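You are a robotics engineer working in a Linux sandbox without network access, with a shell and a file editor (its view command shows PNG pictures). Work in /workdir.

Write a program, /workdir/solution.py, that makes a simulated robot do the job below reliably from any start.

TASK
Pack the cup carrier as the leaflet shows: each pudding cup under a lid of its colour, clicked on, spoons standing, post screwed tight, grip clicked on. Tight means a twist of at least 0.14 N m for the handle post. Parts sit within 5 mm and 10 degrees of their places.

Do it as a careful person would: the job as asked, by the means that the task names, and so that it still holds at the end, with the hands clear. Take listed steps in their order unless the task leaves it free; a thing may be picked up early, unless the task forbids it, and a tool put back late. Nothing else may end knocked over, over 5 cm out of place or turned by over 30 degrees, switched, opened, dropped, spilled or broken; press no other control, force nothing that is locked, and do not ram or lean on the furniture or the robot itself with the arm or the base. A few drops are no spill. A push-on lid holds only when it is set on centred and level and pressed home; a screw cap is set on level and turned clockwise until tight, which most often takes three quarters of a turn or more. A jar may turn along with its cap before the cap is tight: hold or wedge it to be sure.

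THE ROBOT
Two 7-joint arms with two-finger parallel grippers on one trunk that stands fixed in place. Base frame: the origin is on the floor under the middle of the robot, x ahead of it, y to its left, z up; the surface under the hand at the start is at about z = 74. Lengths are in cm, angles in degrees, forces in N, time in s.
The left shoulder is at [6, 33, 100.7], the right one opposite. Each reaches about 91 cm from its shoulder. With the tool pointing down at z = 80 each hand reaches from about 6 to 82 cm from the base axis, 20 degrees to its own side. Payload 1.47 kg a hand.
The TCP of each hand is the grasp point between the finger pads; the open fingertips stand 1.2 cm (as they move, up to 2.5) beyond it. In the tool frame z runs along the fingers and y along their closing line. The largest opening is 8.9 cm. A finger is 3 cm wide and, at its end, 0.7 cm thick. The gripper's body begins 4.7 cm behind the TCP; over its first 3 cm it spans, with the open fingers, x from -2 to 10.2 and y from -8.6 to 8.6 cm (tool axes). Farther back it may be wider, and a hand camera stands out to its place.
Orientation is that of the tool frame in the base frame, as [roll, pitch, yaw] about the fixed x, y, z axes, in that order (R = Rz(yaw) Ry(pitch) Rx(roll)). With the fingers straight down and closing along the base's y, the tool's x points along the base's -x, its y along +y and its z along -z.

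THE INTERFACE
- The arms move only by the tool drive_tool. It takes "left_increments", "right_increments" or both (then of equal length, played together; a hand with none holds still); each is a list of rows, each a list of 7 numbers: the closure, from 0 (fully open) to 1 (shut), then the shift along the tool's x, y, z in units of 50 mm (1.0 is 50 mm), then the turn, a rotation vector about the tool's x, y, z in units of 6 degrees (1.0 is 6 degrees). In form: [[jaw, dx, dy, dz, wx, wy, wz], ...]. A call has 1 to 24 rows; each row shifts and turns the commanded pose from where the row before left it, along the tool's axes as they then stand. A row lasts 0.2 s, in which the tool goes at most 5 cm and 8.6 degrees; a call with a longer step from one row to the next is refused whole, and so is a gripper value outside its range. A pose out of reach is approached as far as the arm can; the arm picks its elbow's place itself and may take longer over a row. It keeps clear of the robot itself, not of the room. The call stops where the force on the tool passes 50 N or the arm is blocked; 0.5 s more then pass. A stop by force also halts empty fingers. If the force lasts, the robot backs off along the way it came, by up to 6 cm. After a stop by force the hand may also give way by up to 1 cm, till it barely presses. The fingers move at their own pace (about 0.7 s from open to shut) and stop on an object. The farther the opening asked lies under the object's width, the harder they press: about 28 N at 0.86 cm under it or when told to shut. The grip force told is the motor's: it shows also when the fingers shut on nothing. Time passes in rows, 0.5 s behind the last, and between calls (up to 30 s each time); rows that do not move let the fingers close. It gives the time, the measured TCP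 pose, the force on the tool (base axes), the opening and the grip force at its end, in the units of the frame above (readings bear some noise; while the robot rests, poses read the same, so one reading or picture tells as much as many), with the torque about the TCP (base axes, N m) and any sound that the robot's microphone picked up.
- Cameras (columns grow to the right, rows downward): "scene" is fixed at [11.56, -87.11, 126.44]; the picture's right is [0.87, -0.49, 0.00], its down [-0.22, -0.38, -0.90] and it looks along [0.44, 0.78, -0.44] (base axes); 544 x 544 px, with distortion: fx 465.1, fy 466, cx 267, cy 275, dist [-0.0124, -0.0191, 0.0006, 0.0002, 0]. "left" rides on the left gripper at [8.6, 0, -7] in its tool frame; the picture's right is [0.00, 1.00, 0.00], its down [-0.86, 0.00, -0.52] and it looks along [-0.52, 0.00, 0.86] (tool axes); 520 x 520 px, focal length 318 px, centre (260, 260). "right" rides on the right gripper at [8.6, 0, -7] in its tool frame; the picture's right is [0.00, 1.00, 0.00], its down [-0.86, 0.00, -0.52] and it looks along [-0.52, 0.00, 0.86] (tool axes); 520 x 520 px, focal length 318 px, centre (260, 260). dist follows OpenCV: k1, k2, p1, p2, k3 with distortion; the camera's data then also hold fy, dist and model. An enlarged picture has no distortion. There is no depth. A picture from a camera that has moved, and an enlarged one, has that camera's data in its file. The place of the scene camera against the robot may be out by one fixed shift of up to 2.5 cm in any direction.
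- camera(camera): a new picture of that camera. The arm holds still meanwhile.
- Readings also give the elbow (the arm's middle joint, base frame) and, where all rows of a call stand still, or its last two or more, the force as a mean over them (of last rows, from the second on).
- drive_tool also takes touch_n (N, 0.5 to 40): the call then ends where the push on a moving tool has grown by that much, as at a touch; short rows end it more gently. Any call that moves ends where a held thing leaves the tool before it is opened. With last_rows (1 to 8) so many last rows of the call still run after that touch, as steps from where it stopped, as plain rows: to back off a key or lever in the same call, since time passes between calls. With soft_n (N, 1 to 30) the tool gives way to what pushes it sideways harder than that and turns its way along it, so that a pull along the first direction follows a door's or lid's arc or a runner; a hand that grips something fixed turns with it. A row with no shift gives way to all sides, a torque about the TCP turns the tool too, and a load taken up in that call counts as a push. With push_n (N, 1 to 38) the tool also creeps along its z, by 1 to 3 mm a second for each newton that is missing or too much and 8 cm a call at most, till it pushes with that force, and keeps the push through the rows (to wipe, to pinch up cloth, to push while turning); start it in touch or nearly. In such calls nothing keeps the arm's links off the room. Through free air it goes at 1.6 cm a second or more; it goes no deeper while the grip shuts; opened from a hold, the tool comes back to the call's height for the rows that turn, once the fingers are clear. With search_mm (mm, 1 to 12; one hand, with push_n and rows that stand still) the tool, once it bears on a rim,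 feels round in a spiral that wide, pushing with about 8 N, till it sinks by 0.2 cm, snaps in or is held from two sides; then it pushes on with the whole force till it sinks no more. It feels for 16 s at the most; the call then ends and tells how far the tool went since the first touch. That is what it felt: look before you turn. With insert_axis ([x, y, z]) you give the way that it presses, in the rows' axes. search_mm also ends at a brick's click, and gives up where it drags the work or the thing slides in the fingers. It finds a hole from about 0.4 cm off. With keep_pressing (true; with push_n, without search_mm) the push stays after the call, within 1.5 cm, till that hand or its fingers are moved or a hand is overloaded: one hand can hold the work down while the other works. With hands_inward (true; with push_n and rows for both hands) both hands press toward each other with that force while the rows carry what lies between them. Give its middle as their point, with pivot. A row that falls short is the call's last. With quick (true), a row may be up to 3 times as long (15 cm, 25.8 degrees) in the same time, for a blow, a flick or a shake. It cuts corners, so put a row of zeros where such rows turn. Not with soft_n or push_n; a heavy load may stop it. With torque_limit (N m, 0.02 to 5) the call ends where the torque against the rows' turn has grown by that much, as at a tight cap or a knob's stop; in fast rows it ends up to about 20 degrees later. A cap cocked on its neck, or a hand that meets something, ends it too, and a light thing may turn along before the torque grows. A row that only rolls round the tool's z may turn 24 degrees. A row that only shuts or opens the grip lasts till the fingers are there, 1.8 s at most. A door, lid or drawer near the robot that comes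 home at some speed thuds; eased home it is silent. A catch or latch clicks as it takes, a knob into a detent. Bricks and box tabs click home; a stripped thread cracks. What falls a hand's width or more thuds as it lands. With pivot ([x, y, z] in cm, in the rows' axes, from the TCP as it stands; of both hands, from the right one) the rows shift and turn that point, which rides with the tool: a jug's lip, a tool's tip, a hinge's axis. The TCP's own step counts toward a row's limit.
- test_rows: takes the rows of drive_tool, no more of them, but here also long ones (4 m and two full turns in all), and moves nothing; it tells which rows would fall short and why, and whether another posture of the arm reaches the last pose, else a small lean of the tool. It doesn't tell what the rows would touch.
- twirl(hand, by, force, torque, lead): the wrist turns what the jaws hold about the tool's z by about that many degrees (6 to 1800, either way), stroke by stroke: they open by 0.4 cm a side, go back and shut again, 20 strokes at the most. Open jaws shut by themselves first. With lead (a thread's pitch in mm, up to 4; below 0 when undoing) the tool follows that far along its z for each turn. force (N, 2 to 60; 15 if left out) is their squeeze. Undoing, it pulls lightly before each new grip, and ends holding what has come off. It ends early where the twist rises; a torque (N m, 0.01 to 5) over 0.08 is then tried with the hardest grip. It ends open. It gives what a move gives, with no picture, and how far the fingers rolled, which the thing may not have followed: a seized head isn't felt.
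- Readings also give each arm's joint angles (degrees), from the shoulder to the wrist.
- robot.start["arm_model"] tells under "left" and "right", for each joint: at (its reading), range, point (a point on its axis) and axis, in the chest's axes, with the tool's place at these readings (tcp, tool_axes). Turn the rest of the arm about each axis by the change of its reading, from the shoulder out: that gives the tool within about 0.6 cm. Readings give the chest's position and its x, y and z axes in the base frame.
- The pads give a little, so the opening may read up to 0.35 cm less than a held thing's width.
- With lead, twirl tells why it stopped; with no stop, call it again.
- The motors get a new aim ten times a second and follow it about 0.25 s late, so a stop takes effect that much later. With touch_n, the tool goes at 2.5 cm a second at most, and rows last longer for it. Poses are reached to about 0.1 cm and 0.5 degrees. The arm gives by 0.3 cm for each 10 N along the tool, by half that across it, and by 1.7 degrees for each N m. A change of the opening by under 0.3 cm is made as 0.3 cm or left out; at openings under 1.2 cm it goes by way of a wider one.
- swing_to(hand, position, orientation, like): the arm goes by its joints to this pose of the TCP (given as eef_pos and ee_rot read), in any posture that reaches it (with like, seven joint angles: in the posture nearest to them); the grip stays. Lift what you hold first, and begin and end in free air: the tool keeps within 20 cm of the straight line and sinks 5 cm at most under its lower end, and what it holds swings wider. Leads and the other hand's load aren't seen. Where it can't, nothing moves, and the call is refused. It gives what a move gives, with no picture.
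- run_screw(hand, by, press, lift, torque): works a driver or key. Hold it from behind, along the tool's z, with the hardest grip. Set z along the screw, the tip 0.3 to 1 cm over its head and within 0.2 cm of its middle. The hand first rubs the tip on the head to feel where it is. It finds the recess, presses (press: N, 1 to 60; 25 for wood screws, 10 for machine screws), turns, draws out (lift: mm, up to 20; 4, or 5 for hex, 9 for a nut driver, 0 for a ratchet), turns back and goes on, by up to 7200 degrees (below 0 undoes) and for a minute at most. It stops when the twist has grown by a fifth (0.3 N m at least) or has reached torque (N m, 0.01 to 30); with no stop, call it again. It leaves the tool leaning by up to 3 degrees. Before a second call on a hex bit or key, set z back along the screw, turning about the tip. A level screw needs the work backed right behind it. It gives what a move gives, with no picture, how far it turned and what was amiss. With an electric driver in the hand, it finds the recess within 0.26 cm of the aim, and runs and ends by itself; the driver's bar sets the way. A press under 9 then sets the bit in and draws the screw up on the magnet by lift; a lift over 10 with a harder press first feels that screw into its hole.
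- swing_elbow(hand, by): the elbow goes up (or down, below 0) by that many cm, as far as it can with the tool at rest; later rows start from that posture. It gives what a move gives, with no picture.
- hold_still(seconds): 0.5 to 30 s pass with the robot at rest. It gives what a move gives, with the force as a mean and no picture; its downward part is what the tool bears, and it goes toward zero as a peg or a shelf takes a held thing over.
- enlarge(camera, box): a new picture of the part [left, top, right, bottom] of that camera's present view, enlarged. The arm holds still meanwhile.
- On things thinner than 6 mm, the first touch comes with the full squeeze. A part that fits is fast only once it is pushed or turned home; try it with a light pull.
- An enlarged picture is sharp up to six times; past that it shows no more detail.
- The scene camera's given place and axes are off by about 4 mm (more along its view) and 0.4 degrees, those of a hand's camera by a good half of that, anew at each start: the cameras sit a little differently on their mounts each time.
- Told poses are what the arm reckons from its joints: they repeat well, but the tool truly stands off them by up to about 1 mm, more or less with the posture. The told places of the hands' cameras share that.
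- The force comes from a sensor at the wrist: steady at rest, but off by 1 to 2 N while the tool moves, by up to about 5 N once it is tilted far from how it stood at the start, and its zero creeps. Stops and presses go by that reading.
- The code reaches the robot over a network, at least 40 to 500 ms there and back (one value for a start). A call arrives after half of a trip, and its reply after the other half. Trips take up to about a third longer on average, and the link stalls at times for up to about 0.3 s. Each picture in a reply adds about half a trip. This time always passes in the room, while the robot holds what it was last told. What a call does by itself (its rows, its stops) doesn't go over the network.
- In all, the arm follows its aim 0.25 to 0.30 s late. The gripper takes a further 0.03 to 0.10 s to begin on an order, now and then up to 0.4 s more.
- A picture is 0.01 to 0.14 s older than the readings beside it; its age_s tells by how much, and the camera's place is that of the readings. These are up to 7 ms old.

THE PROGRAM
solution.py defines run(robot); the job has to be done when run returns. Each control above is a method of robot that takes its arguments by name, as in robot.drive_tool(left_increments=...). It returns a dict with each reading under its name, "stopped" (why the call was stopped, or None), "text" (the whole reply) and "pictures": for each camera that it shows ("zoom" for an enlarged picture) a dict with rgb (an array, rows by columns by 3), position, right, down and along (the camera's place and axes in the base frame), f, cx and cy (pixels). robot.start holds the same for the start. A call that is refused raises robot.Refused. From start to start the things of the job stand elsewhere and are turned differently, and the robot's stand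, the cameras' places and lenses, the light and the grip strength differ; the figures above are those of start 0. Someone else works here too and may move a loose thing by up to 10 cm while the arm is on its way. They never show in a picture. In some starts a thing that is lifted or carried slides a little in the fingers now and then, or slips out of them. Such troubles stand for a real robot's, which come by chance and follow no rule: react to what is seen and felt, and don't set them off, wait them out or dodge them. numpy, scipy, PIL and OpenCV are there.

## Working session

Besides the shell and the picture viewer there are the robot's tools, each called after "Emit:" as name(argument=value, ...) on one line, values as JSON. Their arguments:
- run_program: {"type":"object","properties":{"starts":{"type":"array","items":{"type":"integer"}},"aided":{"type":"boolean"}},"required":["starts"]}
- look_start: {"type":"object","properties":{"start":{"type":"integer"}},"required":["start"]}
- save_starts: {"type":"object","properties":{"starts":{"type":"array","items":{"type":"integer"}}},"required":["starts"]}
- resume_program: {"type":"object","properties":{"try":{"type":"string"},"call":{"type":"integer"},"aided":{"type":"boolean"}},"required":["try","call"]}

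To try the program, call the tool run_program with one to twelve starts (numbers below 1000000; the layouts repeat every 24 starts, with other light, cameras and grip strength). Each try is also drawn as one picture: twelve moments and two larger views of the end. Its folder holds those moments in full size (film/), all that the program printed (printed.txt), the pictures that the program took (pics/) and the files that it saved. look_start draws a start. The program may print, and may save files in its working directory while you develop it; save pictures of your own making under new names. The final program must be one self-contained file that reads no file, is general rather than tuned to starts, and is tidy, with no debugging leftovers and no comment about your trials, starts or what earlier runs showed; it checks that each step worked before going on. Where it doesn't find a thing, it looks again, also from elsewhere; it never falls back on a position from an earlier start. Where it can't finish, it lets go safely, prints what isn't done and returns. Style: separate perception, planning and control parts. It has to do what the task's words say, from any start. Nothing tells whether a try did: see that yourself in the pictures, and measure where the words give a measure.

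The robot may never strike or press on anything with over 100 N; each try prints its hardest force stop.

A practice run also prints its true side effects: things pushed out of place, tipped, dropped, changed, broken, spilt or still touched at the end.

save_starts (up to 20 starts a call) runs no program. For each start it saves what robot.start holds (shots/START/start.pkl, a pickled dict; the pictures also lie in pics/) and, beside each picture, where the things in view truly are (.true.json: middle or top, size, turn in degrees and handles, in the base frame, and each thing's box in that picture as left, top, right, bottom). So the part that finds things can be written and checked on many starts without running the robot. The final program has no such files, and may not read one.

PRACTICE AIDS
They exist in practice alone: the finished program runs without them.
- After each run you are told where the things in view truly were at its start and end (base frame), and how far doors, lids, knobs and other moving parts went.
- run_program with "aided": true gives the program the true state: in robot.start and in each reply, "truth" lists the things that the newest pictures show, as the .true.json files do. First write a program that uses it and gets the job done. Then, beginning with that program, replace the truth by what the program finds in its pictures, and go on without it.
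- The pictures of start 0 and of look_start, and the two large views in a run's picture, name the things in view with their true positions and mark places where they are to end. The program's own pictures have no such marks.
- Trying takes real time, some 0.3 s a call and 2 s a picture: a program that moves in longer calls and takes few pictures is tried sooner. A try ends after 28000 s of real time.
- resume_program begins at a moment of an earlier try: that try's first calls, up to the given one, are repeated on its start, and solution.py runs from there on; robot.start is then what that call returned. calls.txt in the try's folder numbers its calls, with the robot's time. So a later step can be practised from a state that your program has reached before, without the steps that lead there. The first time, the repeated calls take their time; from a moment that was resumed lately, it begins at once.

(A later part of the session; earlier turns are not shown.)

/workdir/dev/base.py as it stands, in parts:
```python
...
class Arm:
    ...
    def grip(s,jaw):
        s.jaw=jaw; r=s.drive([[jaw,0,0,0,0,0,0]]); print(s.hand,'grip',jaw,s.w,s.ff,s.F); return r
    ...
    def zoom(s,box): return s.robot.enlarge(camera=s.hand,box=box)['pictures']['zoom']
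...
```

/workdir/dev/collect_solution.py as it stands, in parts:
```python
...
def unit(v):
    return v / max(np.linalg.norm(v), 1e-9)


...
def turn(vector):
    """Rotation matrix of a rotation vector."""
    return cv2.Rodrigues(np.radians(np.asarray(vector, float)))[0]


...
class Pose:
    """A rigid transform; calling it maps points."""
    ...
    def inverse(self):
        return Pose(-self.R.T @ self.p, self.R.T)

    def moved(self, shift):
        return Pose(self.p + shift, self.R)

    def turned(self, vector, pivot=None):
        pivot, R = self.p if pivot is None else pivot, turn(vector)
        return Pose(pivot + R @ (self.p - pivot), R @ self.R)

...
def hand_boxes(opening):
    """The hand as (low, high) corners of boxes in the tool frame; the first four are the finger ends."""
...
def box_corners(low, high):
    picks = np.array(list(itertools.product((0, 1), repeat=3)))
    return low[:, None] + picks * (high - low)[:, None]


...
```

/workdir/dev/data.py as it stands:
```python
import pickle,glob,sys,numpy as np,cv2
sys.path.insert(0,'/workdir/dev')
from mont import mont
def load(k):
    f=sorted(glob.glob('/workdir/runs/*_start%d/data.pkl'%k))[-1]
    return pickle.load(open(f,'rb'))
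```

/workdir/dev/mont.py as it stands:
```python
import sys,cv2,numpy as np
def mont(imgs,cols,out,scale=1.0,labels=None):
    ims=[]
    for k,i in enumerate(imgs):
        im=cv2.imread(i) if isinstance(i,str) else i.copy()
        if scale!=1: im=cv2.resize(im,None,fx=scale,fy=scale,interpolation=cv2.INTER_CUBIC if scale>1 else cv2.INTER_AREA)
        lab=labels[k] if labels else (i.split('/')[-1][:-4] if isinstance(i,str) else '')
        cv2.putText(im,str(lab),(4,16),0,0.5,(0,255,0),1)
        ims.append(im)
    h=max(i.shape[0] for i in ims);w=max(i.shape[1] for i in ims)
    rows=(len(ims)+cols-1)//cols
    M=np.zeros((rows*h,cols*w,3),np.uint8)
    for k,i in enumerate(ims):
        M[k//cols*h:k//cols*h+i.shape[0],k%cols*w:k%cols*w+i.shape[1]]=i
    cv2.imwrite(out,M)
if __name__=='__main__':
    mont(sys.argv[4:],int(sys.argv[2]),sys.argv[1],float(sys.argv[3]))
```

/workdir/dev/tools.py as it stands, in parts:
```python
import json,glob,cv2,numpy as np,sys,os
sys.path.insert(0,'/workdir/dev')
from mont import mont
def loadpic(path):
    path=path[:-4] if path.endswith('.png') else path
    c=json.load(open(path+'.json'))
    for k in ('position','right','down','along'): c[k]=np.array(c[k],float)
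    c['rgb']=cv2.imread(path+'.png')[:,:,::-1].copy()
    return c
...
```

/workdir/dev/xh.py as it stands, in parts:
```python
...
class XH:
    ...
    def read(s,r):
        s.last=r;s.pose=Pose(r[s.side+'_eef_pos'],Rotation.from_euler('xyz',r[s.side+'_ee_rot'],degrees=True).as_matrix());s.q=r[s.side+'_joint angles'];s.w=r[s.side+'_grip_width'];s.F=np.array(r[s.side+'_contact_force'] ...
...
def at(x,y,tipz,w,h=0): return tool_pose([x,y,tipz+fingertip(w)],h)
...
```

```bash
cd /workdir; d=$(ls -d runs/* | tail -1); echo $d; cat $d/log.txt | sed 's/; the commanded pose.*//; s/the force on the tool changed by as much as was asked/touch/' | cut -c1-250; tail -1 $d/calls.txt
```

```text
runs/011_start0
   truth pink cup lid [44.4, -35.7, 76.4] -67.0 0
close r [ 44.43 -35.8   78.03] tilt 0.2 w 5.61 g 27.7 F [ 0.  -0.5  0.2] T [0.07, 0.0, 0.0] t 99.0 | 
   truth pink cup lid [44.3, -35.8, 86.4] -67.0 0
   truth pink cup lid [56.7, -8.1, 82.9] -67.0 0
go r [56.66 -8.03 83.72] tilt 0.2 w 5.61 g 27.3 F [0.  0.1 0.1] T [-0.01, 0.0, 0.0] t 109.3 | stopped in row 7 (right hand): touch
   truth pink cup lid [56.7, -8.1, 82.1] -67.0 3
deeper r [56.72 -7.99 83.64] tilt 0.1 w 5.61 g 27.1 F [-0.1  0.4  2. ] T [-0.03, 0.06, 0.0] t 110.4 | 
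deeper r [56.68 -7.99 83.44] tilt 0.3 w 5.61 g 27.5 F [-0.3 -0.5  3.3] T [0.08, 0.02, 0.0] t 111.3 | 
deeper r [56.7  -8.   83.36] tilt 0.4 w 5.61 g 27.9 F [-0.8  0.   5.5] T [-0.02, 0.02, 0.0] t 112.2 | 
deeper r [56.71 -7.95 83.33] tilt 0.3 w 5.61 g 28.2 F [-3.4 -1.1  9.9] T [0.01, 0.08, 0.01] t 113.1 | 
deeper r [56.63 -7.94 83.25] tilt 0.3 w 5.61 g 27.9 F [-5.5 -1.9 12.4] T [-0.11, 0.13, -0.02] t 114.0 | heard: snap
deeper r [56.62 -7.94 83.24] tilt 0.4 w 5.61 g 27.5 F [-7.  -2.7 16.7] T [-0.12, 0.15, -0.02] t 114.9 | 
   truth pink cup lid [56.6, -8.0, 81.6] -67.0 0
still r [56.68 -7.94 83.2 ] tilt 0.4 w 7.0 g 0.1 F [ 0.1 -0.1 -0.1] T [0.01, 0.03, 0.0] t 116.9 | 
   truth pink cup lid [56.6, -8.0, 81.6] -67.0 0
still r [56.63 -8.03 86.27] tilt 0.4 w 0.0 g 22.0 F [ 0.1 -0.2 -0.1] T [0.02, 0.01, 0.0] t 119.3 | 
go r [56.62 -7.94 84.85] tilt 0.2 w 0.0 g 21.9 F [ 0.2 -0.4  0.4] T [0.03, 0.04, 0.0] t 122.1 | stopped in row 6 (right hand): touch
deeper r [56.63 -7.93 84.84] tilt 0.2 w 0.0 g 22.2 F [-2.5 -1.8  6.7] T [0.02, 0.14, 0.01] t 123.0 | 
deeper r [56.65 -7.91 84.83] tilt 0.3 w 0.0 g 21.4 F [-5.9 -3.6 13.6] T [0.0, 0.29, -0.01] t 123.9 | 
deeper r [56.66 -7.91 84.82] tilt 0.4 w 0.0 g 22.2 F [-8.  -4.1 19.4] T [0.01, 0.38, -0.02] t 124.8 | 
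deeper r [56.66 -7.9  84.82] tilt 0.4 w 0.0 g 22.0 F [-11.3  -5.6  26.2] T [-0.04, 0.49, -0.02] t 125.7 | 
deeper r [56.67 -7.88 84.81] tilt 0.5 w 0.0 g 22.3 F [-14.3  -6.9  33. ] T [-0.13, 0.65, -0.03] t 126.6 | 
inward r [56.65 -7.88 84.81] tilt 0.5 w 0.0 g 22.0 F [-12.2  -6.1  32.2] T [-0.08, 0.57, -0.01] t 127.5 | 
inward r [56.61 -7.89 84.81] tilt 0.8 w 0.0 g 21.5 F [-7.5 -3.6 29.5] T [-0.04, 0.46, 0.0] t 128.4 | 
inward r [56.59 -7.9  84.81] tilt 1.0 w 0.0 g 22.2 F [-4.6 -2.5 28.4] T [-0.01, 0.4, -0.01] t 129.4 | 
   truth pink cup lid [56.6, -7.9, 81.6] -67.0 0
go r [56.14 -8.09 90.82] tilt 0.2 w 0.0 g 21.3 F [-0.1 -0.3 -0.1] T [0.02, -0.02, 0.01] t 130.8 | 
   truth pink cup lid [56.5, -8.0, 81.6] -66.0 0
   truth yellow cup lid [58.5, -26.5, 76.4] -90.0 0
close r [ 58.5  -26.43  78.  ] tilt 0.1 w 5.61 g 28.4 F [0.3 0.1 0.2] T [-0.02, 0.05, 0.0] t 140.2 | 
   truth yellow cup lid [58.5, -26.5, 86.3] -90.0 0
   truth yellow cup lid [65.5, 0.0, 82.8] -90.0 0
go r [65.54  0.07 83.33] tilt 0.1 w 5.61 g 27.7 F [ 0.1 -0.4  0.2] T [0.06, 0.02, 0.0] t 151.6 | stopped in row 8 (right hand): touch
   truth yellow cup lid [65.6, 0.0, 81.7] -90.0 0
still r [65.54  0.07 83.33] tilt 0.1 w 7.0 g 0.0 F [ 0.  -0.4 -0.2] T [0.05, 0.0, 0.0] t 153.1 | 
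   truth yellow cup lid [65.6, 0.0, 81.7] -90.0 0
still r [65.45 -0.01 87.28] tilt 0.1 w 0.0 g 21.3 F [ 0.1 -0.4 -0.4] T [0.05, 0.02, 0.0] t 157.3 | 
go r [65.52  0.01 85.01] tilt 0.1 w 0.0 g 22.1 F [0.  0.2 0.4] T [-0.03, 0.01, 0.0] t 160.8 | stopped in row 5 (right hand): touch
go r [65.61  0.09 84.83] tilt 0.2 w 0.0 g 21.9 F [-0.4 -0.8  1.3] T [0.06, 0.05, 0.0] t 164.8 | heard: snap stopped in row 15 (right hand): touch
still r [65.53  0.03 84.85] tilt 0.0 w 0.0 g 22.3 F [0.4 0.8 1.6] T [0.04, -0.01, -0.01] t 165.9 | 
   truth yellow cup lid [65.6, 0.0, 81.6] -90.0 0
go r [65.53 -0.01 92.7 ] tilt 0.1 w 0.0 g 21.0 F [ 0.  -0.4  0.1] T [0.03, 0.0, -0.01] t 167.3 | 
   truth yellow cup lid [65.6, 0.0, 81.6] -90.0 0
   truth brown cup lid [76.3, -42.4, 76.4] 27.0 0
close r [ 76.27 -42.38  77.94] tilt 0.2 w 5.52 g 28.2 F [ 0.2 -0.3  0. ] T [0.04, 0.03, 0.01] t 179.0 | 
   truth brown cup lid [76.3, -42.4, 86.4] 27.0 0
   truth brown cup lid [56.7, -16.1, 82.9] 27.0 0
go r [ 56.7  -16.03  83.7 ] tilt 0.2 w 5.52 g 27.4 F [ 0.3 -0.2 -0.2] T [0.03, 0.03, 0.0] t 188.1 | stopped in row 7 (right hand): touch
   truth brown cup lid [56.8, -16.1, 82.2] 27.0 1
still r [ 56.7  -16.02  83.7 ] tilt 0.3 w 7.0 g 0.1 F [ 0.2  0.1 -0.6] T [-0.02, 0.04, 0.01] t 189.7 | 
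   truth brown cup lid [56.3, -15.9, 81.9] 29.0 8
still r [ 56.65 -16.05  87.71] tilt 0.3 w 0.0 g 22.2 F [ 0.  -0.2 -0.1] T [0.02, 0.01, 0.0] t 192.3 | 
go r [ 56.54 -15.98  85.44] tilt 0.3 w 0.0 g 22.7 F [ 0.2 -0.5  0.4] T [-0.01, 0.0, 0.0] t 196.4 | stopped in row 4 (right hand): touch
still r [ 57.03 -15.9   84.8 ] tilt 0.4 w 0.0 g 21.8 F [-1.9 -1.8 37.4] T [-0.01, 0.26, 0.01] t 199.5 | heard: snap
   truth brown cup lid [56.6, -15.9, 81.6] 33.0 0
go r [ 56.32 -16.22  90.09] tilt 1.3 w 0.0 g 23.0 F [0.3 0.2 0.1] T [-0.04, 0.05, 0.0] t 200.9 | 
   truth brown cup lid [56.4, -16.0, 81.6] 32.0 0
160 204.4 s drive_tool
```

```bash
cd /workdir; ls runs/005_start0/pics/*.png | xargs -n1 basename | tr '\n' ' '; python - <<'E'
import sys,glob; sys.path.insert(0,'dev')
from tools import *
fs=sorted(glob.glob('runs/005_start0/pics/*zoom.png'))
for f in fs:
    c=loadpic(f); print(f[-12:],c['position'].round(1),c['along'].round(2),round(c['f']),c['rgb'].shape)
mont(fs,5,'view/a.png',0.5)
E
```

```text
000_left.png 000_right.png 000_scene.png 005_right.png 009_right.png 014_right.png 019_right.png 023_right.png 029_right.png 034_right.png 035_zoom.png 036_zoom.png 037_zoom.png 043_right.png 044_zoom.png 045_zoom.png 046_zoom.png 052_right.png 053_zoom.png 058_right.png 059_zoom.png 067_left.png 068_zoom.png 069_zoom.png 070_zoom.png 075_left.png 076_zoom.png 078_scene.png 080_zoom.png 083_zoom.png 085_zoom.png 035_zoom.png [ 46.5 -10.   95. ] [ 0.68 -0.   -0.73] 1424 (520, 520, 3)
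036_zoom.png [ 46.5 -10.   95. ] [ 0.68 -0.   -0.73] 1087 (520, 520, 3)
037_zoom.png [ 46.5 -10.   95. ] [ 0.68 -0.   -0.73] 1215 (520, 520, 3)
044_zoom.png [ 46.6 -27.   92.4] [ 0.96 -0.   -0.27] 989 (520, 520, 3)
045_zoom.png [ 46.6 -27.   92.4] [ 0.96 -0.   -0.27] 2263 (520, 520, 3)
046_zoom.png [ 46.6 -27.   92.4] [ 0.96 -0.   -0.27] 1026 (520, 520, 3)
053_zoom.png [ 39.3 -39.1  89. ] [ 0.98  0.   -0.21] 1189 (520, 520, 3)
059_zoom.png [ 58. -39. 101.] [ 0.26 -0.   -0.96] 1233 (520, 520, 3)
068_zoom.png [45.6 20.  92.4] [ 0.97 -0.   -0.26] 989 (520, 520, 3)
069_zoom.png [45.6 20.  92.4] [ 0.97 -0.   -0.26] 2233 (520, 520, 3)
070_zoom.png [45.6 20.  92.4] [ 0.97 -0.   -0.26] 1080 (520, 520, 3)
076_zoom.png [ 63.2  20.1 103.4] [ 0.44 -0.   -0.9 ] 1703 (520, 520, 3)
080_zoom.png [ 11.6 -87.1 126.4] [ 0.44  0.78 -0.44] 1095 (544, 544, 3)
083_zoom.png [ 11.6 -87.1 126.4] [ 0.44  0.78 -0.44] 1095 (544, 544, 3)
085_zoom.png [ 11.6 -87.1 126.4] [ 0.44  0.78 -0.44] 1095 (544, 544, 3)
```

View /workdir/view/a.png

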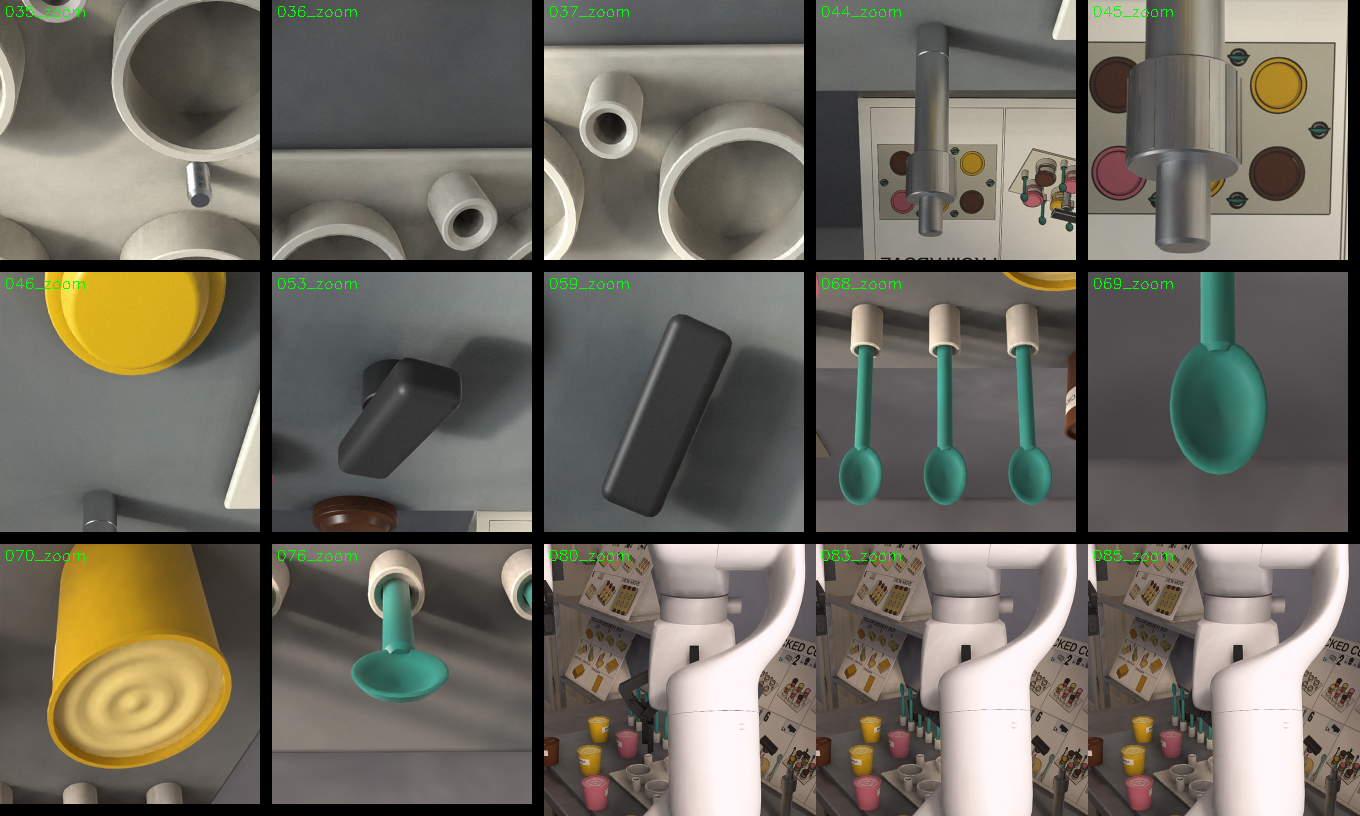

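```bash
cd /workdir; python - <<'E'
import sys; sys.path.insert(0,'dev')
from data import *
ims=[];labs=[]
for k in (0,2,3,4,5,6,7,8,10,12,13):
    d=load(k)
    for i in (1,7):
        ims.append(d['shots'][i]['pic']['rgb'][:420,:,::-1]);labs.append('%d/%d'%(k,i))
mont(ims,6,'view/a.png',0.62,labels=labs)
E
```

```text
(no output)
```

View /workdir/view/a.png

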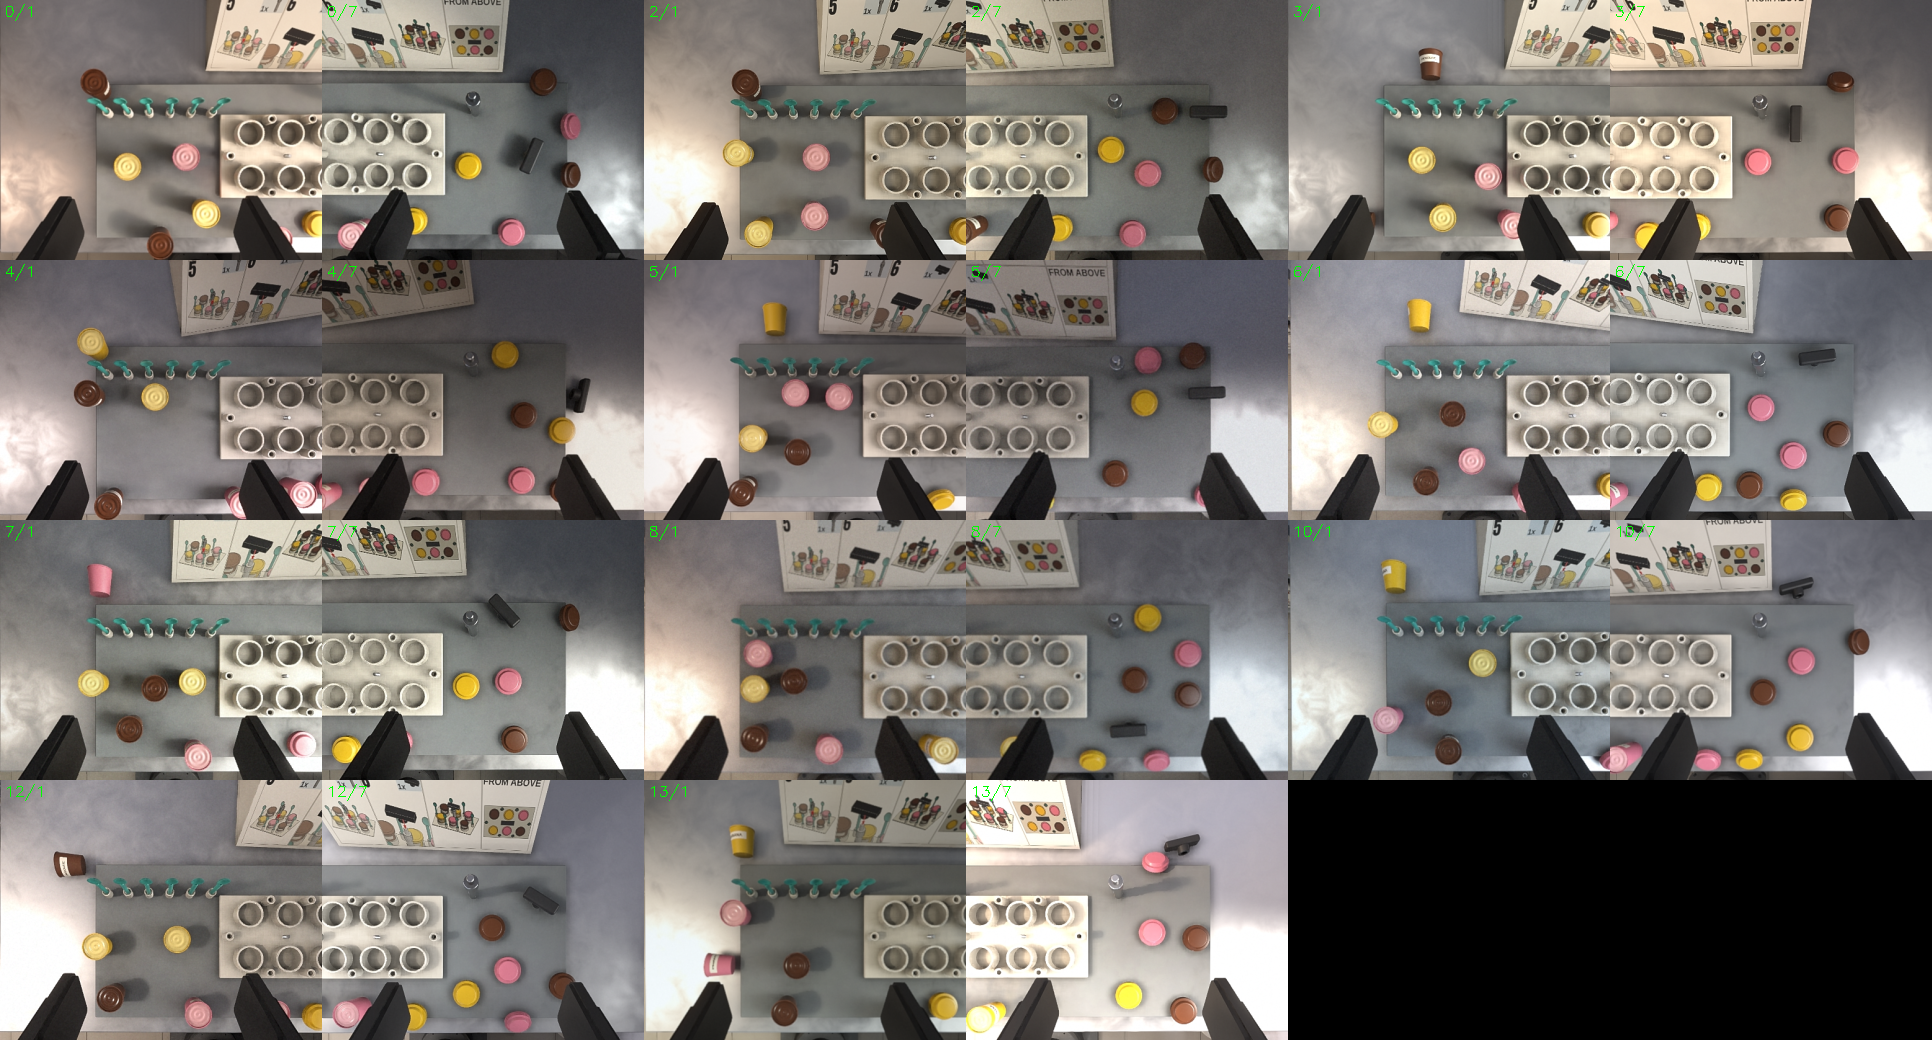

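```bash
cd /workdir; cat > dev/src/00_head.py <<'E'
"""Packs the cup carrier as its leaflet shows: cups, lids, spoons, handle post, grip."""

import itertools
import math
from collections import namedtuple
from functools import cached_property

import cv2
import numpy as np
from scipy.ndimage import gaussian_filter1d, maximum_filter
from scipy.spatial import ConvexHull, cKDTree
from scipy.spatial.transform import Rotation
E
cat > dev/src/30_shapes.py <<'E'
# ======================================================================================
# Models of the things (origin in the middle of the foot, z up, the front toward -x)
# ======================================================================================


def lathe(*profile, at=(0.0, 0.0), sides=32):
    """Corners of a convex solid of revolution from its (radius, height) profile."""
    angles = np.linspace(0, 2 * np.pi, sides, endpoint=False)
    return np.concatenate([np.stack([at[0] + r * np.cos(angles), at[1] + r * np.sin(angles),
                                     np.full(sides, float(z))], 1) for r, z in profile])


def block(low, high, rounding=0.0):
    """Corners of a box, with rounded edges if asked."""
    corners = box_corners(np.array([low]) + rounding, np.array([high]) - rounding)[0]
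    if not rounding:
        return corners
    arc = [unit(np.array(v, float)) for v in itertools.product((0, 1, 2), repeat=3) if max(v) == 2]
    sides = np.sign(corners - corners.mean(0))
    return (corners[:, None] + rounding * sides[:, None] * np.array(arc)).reshape(-1, 3)


def bowl(half_width, half_height, middle, lip, back):
    """Corners of a spoon's bowl, hollow toward -x."""
    rings = lathe(*[(math.cos(a), math.sin(a)) for a in np.linspace(0, 1.4, 5)], sides=24)
    return np.stack([lip + (back - lip) * rings[:, 2], half_width * rings[:, 0],
                     middle + half_height * rings[:, 1]], 1)


class Shape:
    """A thing as a stack of convex solids, the lowest first."""

    def __init__(self, *solids):
        self.solids = solids
        self.corners = np.concatenate(solids)
        self.height = self.corners[:, 2].max()
        self.middle = np.array([0.0, 0.0, self.height / 2])
        self.radius = np.linalg.norm(self.corners - self.middle, axis=1).max()

    @cached_property
    def surface(self):
        """Points all over the surface, about half a centimetre apart."""
        points = []
        for solid in self.solids:
            for a, b, c in solid[ConvexHull(solid).simplices]:
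                count = math.ceil(max(map(np.linalg.norm, (a - b, b - c, c - a))) / 0.5)
                u, v = np.array([(i, j) for i in range(count + 1) for j in range(count + 1 - i)]).T / count
                points.append(a + u[:, None] * (b - a) + v[:, None] * (c - a))
        points = np.concatenate([self.corners] + points)
        return points[np.unique(np.round(points / 0.45), axis=0, return_index=True)[1]]

    def lowest(self, pose):
        return pose(self.corners)[:, 2].min()
E
cat > dev/src/40_views.py <<'E'
# ======================================================================================
# Perception: pictures, outlines and pose fitting
# ======================================================================================

# Mixes of red, green and blue in which a thing stands out from the grey around it.
TINTS = {"pink": (1.0, -0.9, -0.1), "yellow": (0.55, 0.45, -1.0), "brown": (1.0, -0.45, -0.55),
         "teal": (-1.0, 0.6, 0.4), "black": (-0.2, -0.2, -0.2), "white": (0.2, 0.2, 0.2)}


class Camera:
    """What is learnt about how a hand's camera really sits on its mount."""

    def __init__(self):
        self.error = np.zeros(6)

    def corrected(self, told):
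        return told @ Pose(self.error[:3], turn(self.error[3:]))


class View:
    """One picture of a hand's camera."""

    def __init__(self, picture, camera, tool, opening):
        axes = np.stack([picture["right"], picture["down"], picture["along"]], 1)
        self.told = Pose(picture["position"], Rotation.from_matrix(axes).as_matrix())
        self.camera, self.tool, self.opening = camera, tool, opening
        self.f, self.centre = picture["f"], np.array([picture["cx"], picture["cy"]]) - 0.5
        self.raw = np.asarray(picture["rgb"])
        self.size = np.array(self.raw.shape[1::-1])
        self.channels = {}

    @property
    def pose(self):
        return self.camera.corrected(self.told)

    def project(self, points):
        local = self.pose.inverse()(points)
        return self.centre + self.f * local[..., :2] / np.maximum(local[..., 2:], 0.5)

    def on_level(self, pixel, height):
        """Where the ray through a pixel meets a level plane."""
        pose = self.pose
        ray = pose.R @ np.append((np.asarray(pixel) - self.centre) / self.f, 1.0)
        return pose.p + ray * (height - pose.p[2]) / min(ray[2], -0.05)

    def paint(self, image, corners, value):
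        hull = cv2.convexHull(np.round(self.project(corners) * 8).astype(np.int32))
        cv2.fillConvexPoly(image, hull, value, shift=3)

    def silhouette(self, shape, pose):
        image = np.zeros(self.raw.shape[:2], np.uint8)
        for solid in shape.solids:
            self.paint(image, pose(solid), 1)
        return image > 0

    @cached_property
    def free(self):
        """Pixels that are neither on the picture's border nor behind the hand itself."""
        image = np.ones(self.raw.shape[:2], np.uint8)
        for corners in box_corners(*hand_boxes(self.opening))[:9]:
            self.paint(image, self.tool(corners), 0)
        return cv2.erode(image, np.ones((5, 5)), borderValue=0) > 0

    def shows(self, pixels):
        u, v = np.moveaxis(np.clip(np.round(pixels), 0, self.size - 1).astype(int), -1, 0)
        return self.free[v, u]

    @cached_property
    def rgb(self):
        """The picture with the colour cast of its greys taken out and their brightness set to 100."""
        pixels = self.raw[self.free][::7].astype(np.float32) + 2
        light = pixels.mean(1)
        pixels = pixels[(light > np.percentile(light, 15)) & (light <= np.percentile(light, 75))]
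        cast = np.median(pixels / pixels.mean(1, keepdims=True), axis=0)
        return (self.raw + np.float32(2)) / cast * np.float32(100 / np.median(pixels))

    def channel(self, tint):
        """A one-channel picture in which things of this colour are bright."""
        if tint not in self.channels:
            self.channels[tint] = self.rgb @ np.float32(TINTS[tint])
        return self.channels[tint]

    def sample(self, image, pixels):
        pixels = pixels.astype(np.float32)
        return cv2.remap(image, pixels[..., 0], pixels[..., 1], cv2.INTER_LINEAR, borderMode=cv2.BORDER_REPLICATE)

    def depth(self, things):
        """For each pixel, roughly how far off the nearest of these (shape, pose) pairs is."""
        eye = self.pose.p
        solids = [pose(solid) for shape, pose in things for solid in shape.solids]
        solids = [(np.linalg.norm(s.mean(0) - eye), s) for s in solids
                  if ((s - eye) @ self.pose.axis).min() > 1 and np.ptp(s, axis=0).max() < 15]
        image = np.full(self.raw.shape[:2], 1e3, np.float32)
        for distance, solid in sorted(solids, key=lambda pair: -pair[0]):
            self.paint(image, solid, float(distance))
        return cv2.erode(image, np.ones((5, 5)))


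def outline(shape, pose, view, inner=False, spacing=3.0):
    """Points on a shape's outline, in its own frame, and the outline's normals in the picture."""
    points, normals, hulls = [], [], []
    for solid in shape.solids:
        pixels = view.project(pose(solid))
        loop = cv2.convexHull(pixels.astype(np.float32), returnPoints=False)[:, 0]
        ahead = np.roll(loop, -1)
        sides = pixels[ahead] - pixels[loop]
        lengths = np.linalg.norm(sides, axis=1) + 1e-9
        ends = np.cumsum(lengths)
        count = int(np.clip(ends[-1] / spacing, 8, 360 / spacing))
        along = (np.arange(count) + 0.5) * ends[-1] / count
        side = np.searchsorted(ends, along)
        rest = ((ends[side] - along) / lengths[side])[:, None]
        outward = sides[:, ::-1] * (1, -1) / lengths[:, None]
        points.append(solid[loop[side]] * rest + solid[ahead[side]] * (1 - rest))
        normals.append(outward[side])
        hulls.append((outward, (outward * pixels[loop]).sum(1)))
    eye = pose.inverse()(view.pose.p)[2]
    nearness = [-abs(solid[:, 2].mean() - eye) for solid in shape.solids]
    for i, own in enumerate(points):
        pixels, shown = view.project(pose(own)), np.ones(len(own), bool)
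        for j, (outward, offsets) in enumerate(hulls):
            if j != i and (not inner or nearness[j] > nearness[i]):
                shown &= (pixels @ outward.T - offsets).max(1) > (0.7 if nearness[j] > nearness[i] else 0.0)
        points[i], normals[i] = own[shown], normals[i][shown]
    return np.concatenate(points), np.concatenate(normals)


def find_edges(view, tint, pixels, normals, reach):
    """Offset along each normal to the clearest edge within reach, and that edge's contrast."""
    steps = np.arange(-reach - 2.5, reach + 2.6, 0.5)
    line = pixels[:, None] + steps[:, None] * normals[:, None]
    across = normals[:, None, ::-1] * (1, -1)

    def slope(name):
        profile = sum(view.sample(view.channel(name), line + k * across) for k in (-1, 0, 1)) / 3
        return -2 * gaussian_filter1d(profile, 1.6, axis=1, order=1)

    if tint is None:
        contrast = np.abs(slope("white"))
    else:
        contrast = slope(tint)
    weighted = np.where(np.abs(steps) <= reach, contrast * np.exp(-0.7 * (steps / reach) ** 2), -np.inf)
    weighted[:, 1:-1][(contrast[:, 1:-1] < contrast[:, :-2]) | (contrast[:, 1:-1] < contrast[:, 2:])] = -np.inf
    best, rows = weighted.argmax(1).clip(1, len(steps) - 2), np.arange(len(pixels))
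    before, peak, after = (contrast[rows, best + k] for k in (-1, 0, 1))
    shift = np.clip((after - before) / (2 * np.maximum(2 * peak - before - after, 1e-6)), -0.5, 0.5)
    return steps[best] + 0.5 * shift, np.where(np.isfinite(weighted[rows, best]), peak, 0.0)


class Model:
    """How a thing looks: its shape, and the colour that tells it from its background, if any."""

    def __init__(self, shape, tint):
        self.shape, self.tint = shape, tint

    def edges(self, pose, view):
        return outline(self.shape, pose, view, inner=self.tint is None)


class Evidence:
    """Some views of a thing, less whatever known things hide in them."""

    def __init__(self, model, views, others=()):
        self.model = model
        self.views = [(view, view.depth(others) if others else None) for view in views]

    def measure(self, pose, reach):
        """For each view: the visible outline points, their normals, and the edges found near them."""
        for view, depth in self.views:
            if (pose(self.model.shape.middle) - view.pose.p) @ view.pose.axis < 4:
                continue
            points, normals = self.model.edges(pose, view)
            points = pose(points)
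            pixels = view.project(points)
            shown = view.shows(pixels)
            if depth is not None and shown.any():
                u, v = np.round(pixels[shown]).astype(int).T
                shown[shown] = depth[v, u] > np.linalg.norm(points[shown] - view.pose.p, axis=1)
            if shown.sum() >= 6:
                offsets, contrast = find_edges(view, self.model.tint, pixels[shown], normals[shown], reach)
                yield view, points[shown], normals[shown], offsets, contrast

    def match(self, pose, tolerance=1.2):
        """The share of the visible outline that lies on an edge, and the number of points seen."""
        hits = [(np.abs(offsets) < tolerance) & (contrast > 1.5)
                for *_, offsets, contrast in self.measure(pose, 3.0)]
        hits = np.concatenate(hits) if hits else np.zeros(0)
        return (hits.mean() if len(hits) else 0.0), len(hits)

    def fit(self, guess, spread, reaches=(10, 6, 4, 2.5, 2), axes=np.eye(3), pivot=None, calibrate=()):
        """The pose near a guess that puts the outline on the edges.

        The spread tells how far the guess may be off: three shifts along the axes, three turns about them.
        The mounts of the cameras named in calibrate are fitted as well.
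        """
        pivot = guess(self.model.shape.middle) if pivot is None else pivot
        spread = np.concatenate([np.maximum(spread, 1e-4)] + [[0.25, 0.25, 0.25, 0.35, 0.35, 0.35]] * len(calibrate))
        state, pose = np.concatenate([np.zeros(6)] + [camera.error for camera in calibrate]), guess
        for reach in reaches:
            rows, gaps, weights = [], [], []
            for view, points, normals, offsets, contrast in self.measure(pose, reach):
                camera = view.pose
                local = camera.inverse()(points)
                slant = (normals * local[:, :2]).sum(1) / local[:, 2]
                pull = np.column_stack([normals, -slant]) * view.f / local[:, 2:]
                push, lever = pull @ camera.R.T @ axes, (points - pivot - axes @ state[:3]) @ axes
                mount = -np.hstack([pull, np.radians(np.cross(local, pull))])
                rows.append(np.hstack([push, np.radians(np.cross(lever, push))]
                                      + [mount * (view.camera is other) for other in calibrate]))
                gaps.append(offsets)
                weights.append(np.clip(contrast / 4 - 0.25, 0, 1) * 4 * min(1.0, 60 / len(offsets)))
            if not rows:
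                break
            rows, gaps, weights = np.vstack(rows), np.concatenate(gaps), np.concatenate(weights)
            step = np.zeros(len(state))
            for scale in np.geomspace(reach, max(reach / 5, 0.5), 5):
                trust = weights / (1 + ((gaps - rows @ step) / scale) ** 2) / max(1.0, reach / 2.5) ** 2
                step = np.linalg.solve(rows.T * trust @ rows + np.diag(spread ** -2.0),
                                       rows.T @ (trust * gaps) - state / spread ** 2)
            state += step
            pose = guess.turned(axes @ state[3:6], pivot).moved(axes @ state[:3])
            for camera, error in zip(calibrate, state[6:].reshape(-1, 6)):
                camera.error = error.copy()
        return pose
E
cat > dev/lib.py <<'E'
import glob,sys,pickle,time
sys.path.insert(0,'/workdir/dev')
from mont import mont
for _f in sorted(glob.glob('/workdir/dev/src/*.py')): exec(compile(open(_f).read(),_f,'exec'))
np.set_printoptions(suppress=True,precision=2,linewidth=170)
from tools import loadpic
MOUNT=Pose([8.6,0,-7],turn([-24.42,-24.45,87.58]))
def fileview(path,cam,opening=8.89):
    c=loadpic(path); v=View(c,cam,None,opening); v.tool=v.told@MOUNT.inverse(); return v
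def dataset(k):
    d=pickle.load(open(sorted(glob.glob('/workdir/runs/*_start%d/data.pkl'%k))[-1],'rb'))
    cams=dict(left=Camera(),right=Camera())
    d['views']=[View(s['pic'],cams[s['side']],Pose(s['p'],s['R']),s['w']) for s in d['shots']]; d['cams']=cams
    return d
def draw(view,items,scale=2,crop=None,free=False):
    im=cv2.resize(view.raw[:,:,::-1],None,fx=scale,fy=scale,interpolation=cv2.INTER_CUBIC)
    if free:
        cs,_=cv2.findContours(cv2.resize(view.free.astype('u1'),None,fx=scale,fy=scale,interpolation=0),1,1); cv2.drawContours(im,cs,-1,(255,128,0),1)
    for m,p in items:
        if (p.p-view.pose.p)@view.pose.axis<3: continue
        for u,v in view.project(p(m.edges(p,view)[0])):
            if abs(u)+abs(v)<3000: cv2.circle(im,(int(((u+.5)*scale-.5)*16),int(((v+.5)*scale-.5)*16)),11,(0,255,0) if m.tint!='teal' else (0,0,255),-1,16,4)
    if crop is not None:
        P,r=crop; u,v=(view.project(P)*scale).astype(int); r=int(r*scale); im=cv2.copyMakeBorder(im,r,r,r,r,0); u=np.clip(u,0,520*scale);v=np.clip(v,0,520*scale); im=im[v:v+2*r,u:u+2*r]
    return im
E
cat > dev/dims.py <<'E'
from lib import *
from scipy.optimize import least_squares
def fitdims(build,x0,obs,free=None,reaches=(5,4,3,2.5,2,2)):
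    """obs: list of [tint,pose,views,spread]"""
    x=dict(x0); free=free or list(x)
    for reach in reaches:
        sh=build(**x); A=[];b=[];W=[]
        for k,o in enumerate(obs):
            tint,pose,views,spread=o
            m=Model(sh,tint)
            for view in views:
                if (pose.p-view.pose.p)@view.pose.axis<4: continue
                # carry corner identity through interpolation by appending derivative columns
                P,n=m.edges(pose,view); px=view.project(pose(P)); ok=view.shows(px)
                if ok.sum()<8: continue
                P,n,px=P[ok],n[ok],px[ok]; off,c=find_edges(view,tint,px,n,reach*(view.f/318)**.6)
                J=np.zeros((len(P),len(free)+6*len(obs)))
                for i,name in enumerate(free):
                    s2=build(**{**x,name:x[name]+.01}); d=np.zeros(len(P))
                    # support-function change of the solid that owns each sample
                    best=np.full(len(P),1e9)
                    for a,bb in zip(sh.solids,s2.solids):
                        pa,pb=view.project(pose(a)),view.project(pose(bb)); ha=(n@pa.T); gap=abs(ha.max(1)-(n*px).sum(1))
                        dist=np.linalg.norm(P[:,None]-a[None],axis=2); w=np.where(ha>ha.max(1,keepdims=True)-.05,1/(dist+1e-3),0); w/=w.sum(1,keepdims=True)
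                        dd=(w*(n@(pb-pa).T)).sum(1)/.01; d=np.where(gap<best,dd,d); best=np.minimum(best,gap)
                    J[:,i]=d
                for i in range(6):
                    e=np.zeros(3);e[i%3]=.01; p2=pose.moved(e) if i<3 else pose.turned(e)
                    J[:,len(free)+6*k+i]=((view.project(p2(P))-px)*n).sum(1)/.01
                s=(view.f/318)**.6
                A.append(J/s);b.append(off/s);W.append(np.clip(c*s/4-.25,0,1))
        A=np.vstack(A);b=np.concatenate(b);W=np.concatenate(W)
        prior=np.concatenate([np.full(len(free),.3)]+[np.maximum(o[3],1e-4) for o in obs])**-2.
        st=np.zeros(A.shape[1])
        for sc in np.geomspace(reach,.5,6):
            w=W/(1+((b-A@st)/sc)**2); st=np.linalg.solve(A.T*w@A+np.diag(prior),A.T@(w*b))
        for i,nm in enumerate(free): x[nm]+=st[i]
        for k,o in enumerate(obs):
            s=st[len(free)+6*k:][:6]; o[1]=o[1].turned(s[3:]).moved(s[:3])
    print({k:round(float(v),3) for k,v in x.items()},'med',np.median(abs(b-A@st)[W>.3]).round(2))
    return x
E
cd dev; python meas.py | tail -4
```

```text
med 0.3209170695385085 4315
{'x': 61.113, 'y': -8.026, 'yaw': -0.075, 'rx': 4.479, 'ry': 7.963, 'rh': 2.775, 'ro': 2.681, 'ri': 2.284, 'sx': 7.259, 'sy': 3.973, 'se': 12.148, 'sh': 3.193, 'so': 0.848, 'hh': 3.047, 'si': 0.467, 'px': 8.737, 'py': 13.429, 'ph': 0.654, 'd0': -0.045, 'd1': 0.214, 'd2': -0.276, 'd3': -0.275, 'd4': -0.39, 'd5': -0.055}
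med 0.3215031589555779 4314
{'x': 61.112, 'y': -8.026, 'yaw': -0.074, 'rx': 4.479, 'ry': 7.962, 'rh': 2.774, 'ro': 2.68, 'ri': 2.284, 'sx': 7.258, 'sy': 3.972, 'se': 12.147, 'sh': 3.192, 'so': 0.847, 'hh': 3.046, 'si': 0.467, 'px': 8.737, 'py': 13.428, 'ph': 0.653, 'd0': -0.045, 'd1': 0.213, 'd2': -0.276, 'd3': -0.275, 'd4': -0.389, 'd5': -0.056, 'd6': 0.0}
```

```bash
cd /workdir; ls -la dev dev/src | head -50; wc -l dev/src/*; ls runs | tail -4
```

```text
dev:
total 84
drwxr-xr-x 3 agent agent  4096 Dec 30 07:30 .
drwxr-xr-x 8 agent agent  4096 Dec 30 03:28 ..
-rw-r--r-- 1 agent agent  2757 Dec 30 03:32 base.py
-rw-r--r-- 1 agent agent 10881 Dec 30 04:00 collect_solution.py
-rw-r--r-- 1 agent agent   211 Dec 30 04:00 data.py
-rw-r--r-- 1 agent agent  2484 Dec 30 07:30 dims.py
-rw-r--r-- 1 agent agent  1868 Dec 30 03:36 e1.py
-rw-r--r-- 1 agent agent  1540 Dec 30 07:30 lib.py
-rw-r--r-- 1 agent agent  4253 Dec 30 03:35 meas.py
-rw-r--r-- 1 agent agent  2609 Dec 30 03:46 mini.py
-rwxr-xr-x 1 agent agent   124 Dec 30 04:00 mk.sh
-rw-r--r-- 1 agent agent   836 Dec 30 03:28 mont.py
drwxr-xr-x 2 agent agent  4096 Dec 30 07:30 src
-rw-r--r-- 1 agent agent  1583 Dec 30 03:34 tools.py
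-rw-r--r-- 1 agent agent  1985 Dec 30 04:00 x1.py
-rw-r--r-- 1 agent agent   849 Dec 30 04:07 x2.py
-rw-r--r-- 1 agent agent  1524 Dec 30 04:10 x3.py
-rw-r--r-- 1 agent agent  2766 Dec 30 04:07 xh.py

dev/src:
total 40
drwxr-xr-x 2 agent agent  4096 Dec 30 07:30 .
drwxr-xr-x 3 agent agent  4096 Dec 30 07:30 ..
-rw-r--r-- 1 agent agent   374 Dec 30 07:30 00_head.py
-rw-r--r-- 1 agent agent  3020 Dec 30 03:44 10_geometry.py
-rw-r--r-- 1 agent agent  4978 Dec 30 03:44 20_robot_model.py
-rw-r--r-- 1 agent agent  2552 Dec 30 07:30 30_shapes.py
-rw-r--r-- 1 agent agent 11273 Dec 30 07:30 40_views.py
   12 dev/src/00_head.py
  105 dev/src/10_geometry.py
   96 dev/src/20_robot_model.py
   53 dev/src/30_shapes.py
  224 dev/src/40_views.py
  490 total
008_start8
009_start0
010_start0
011_start0
```

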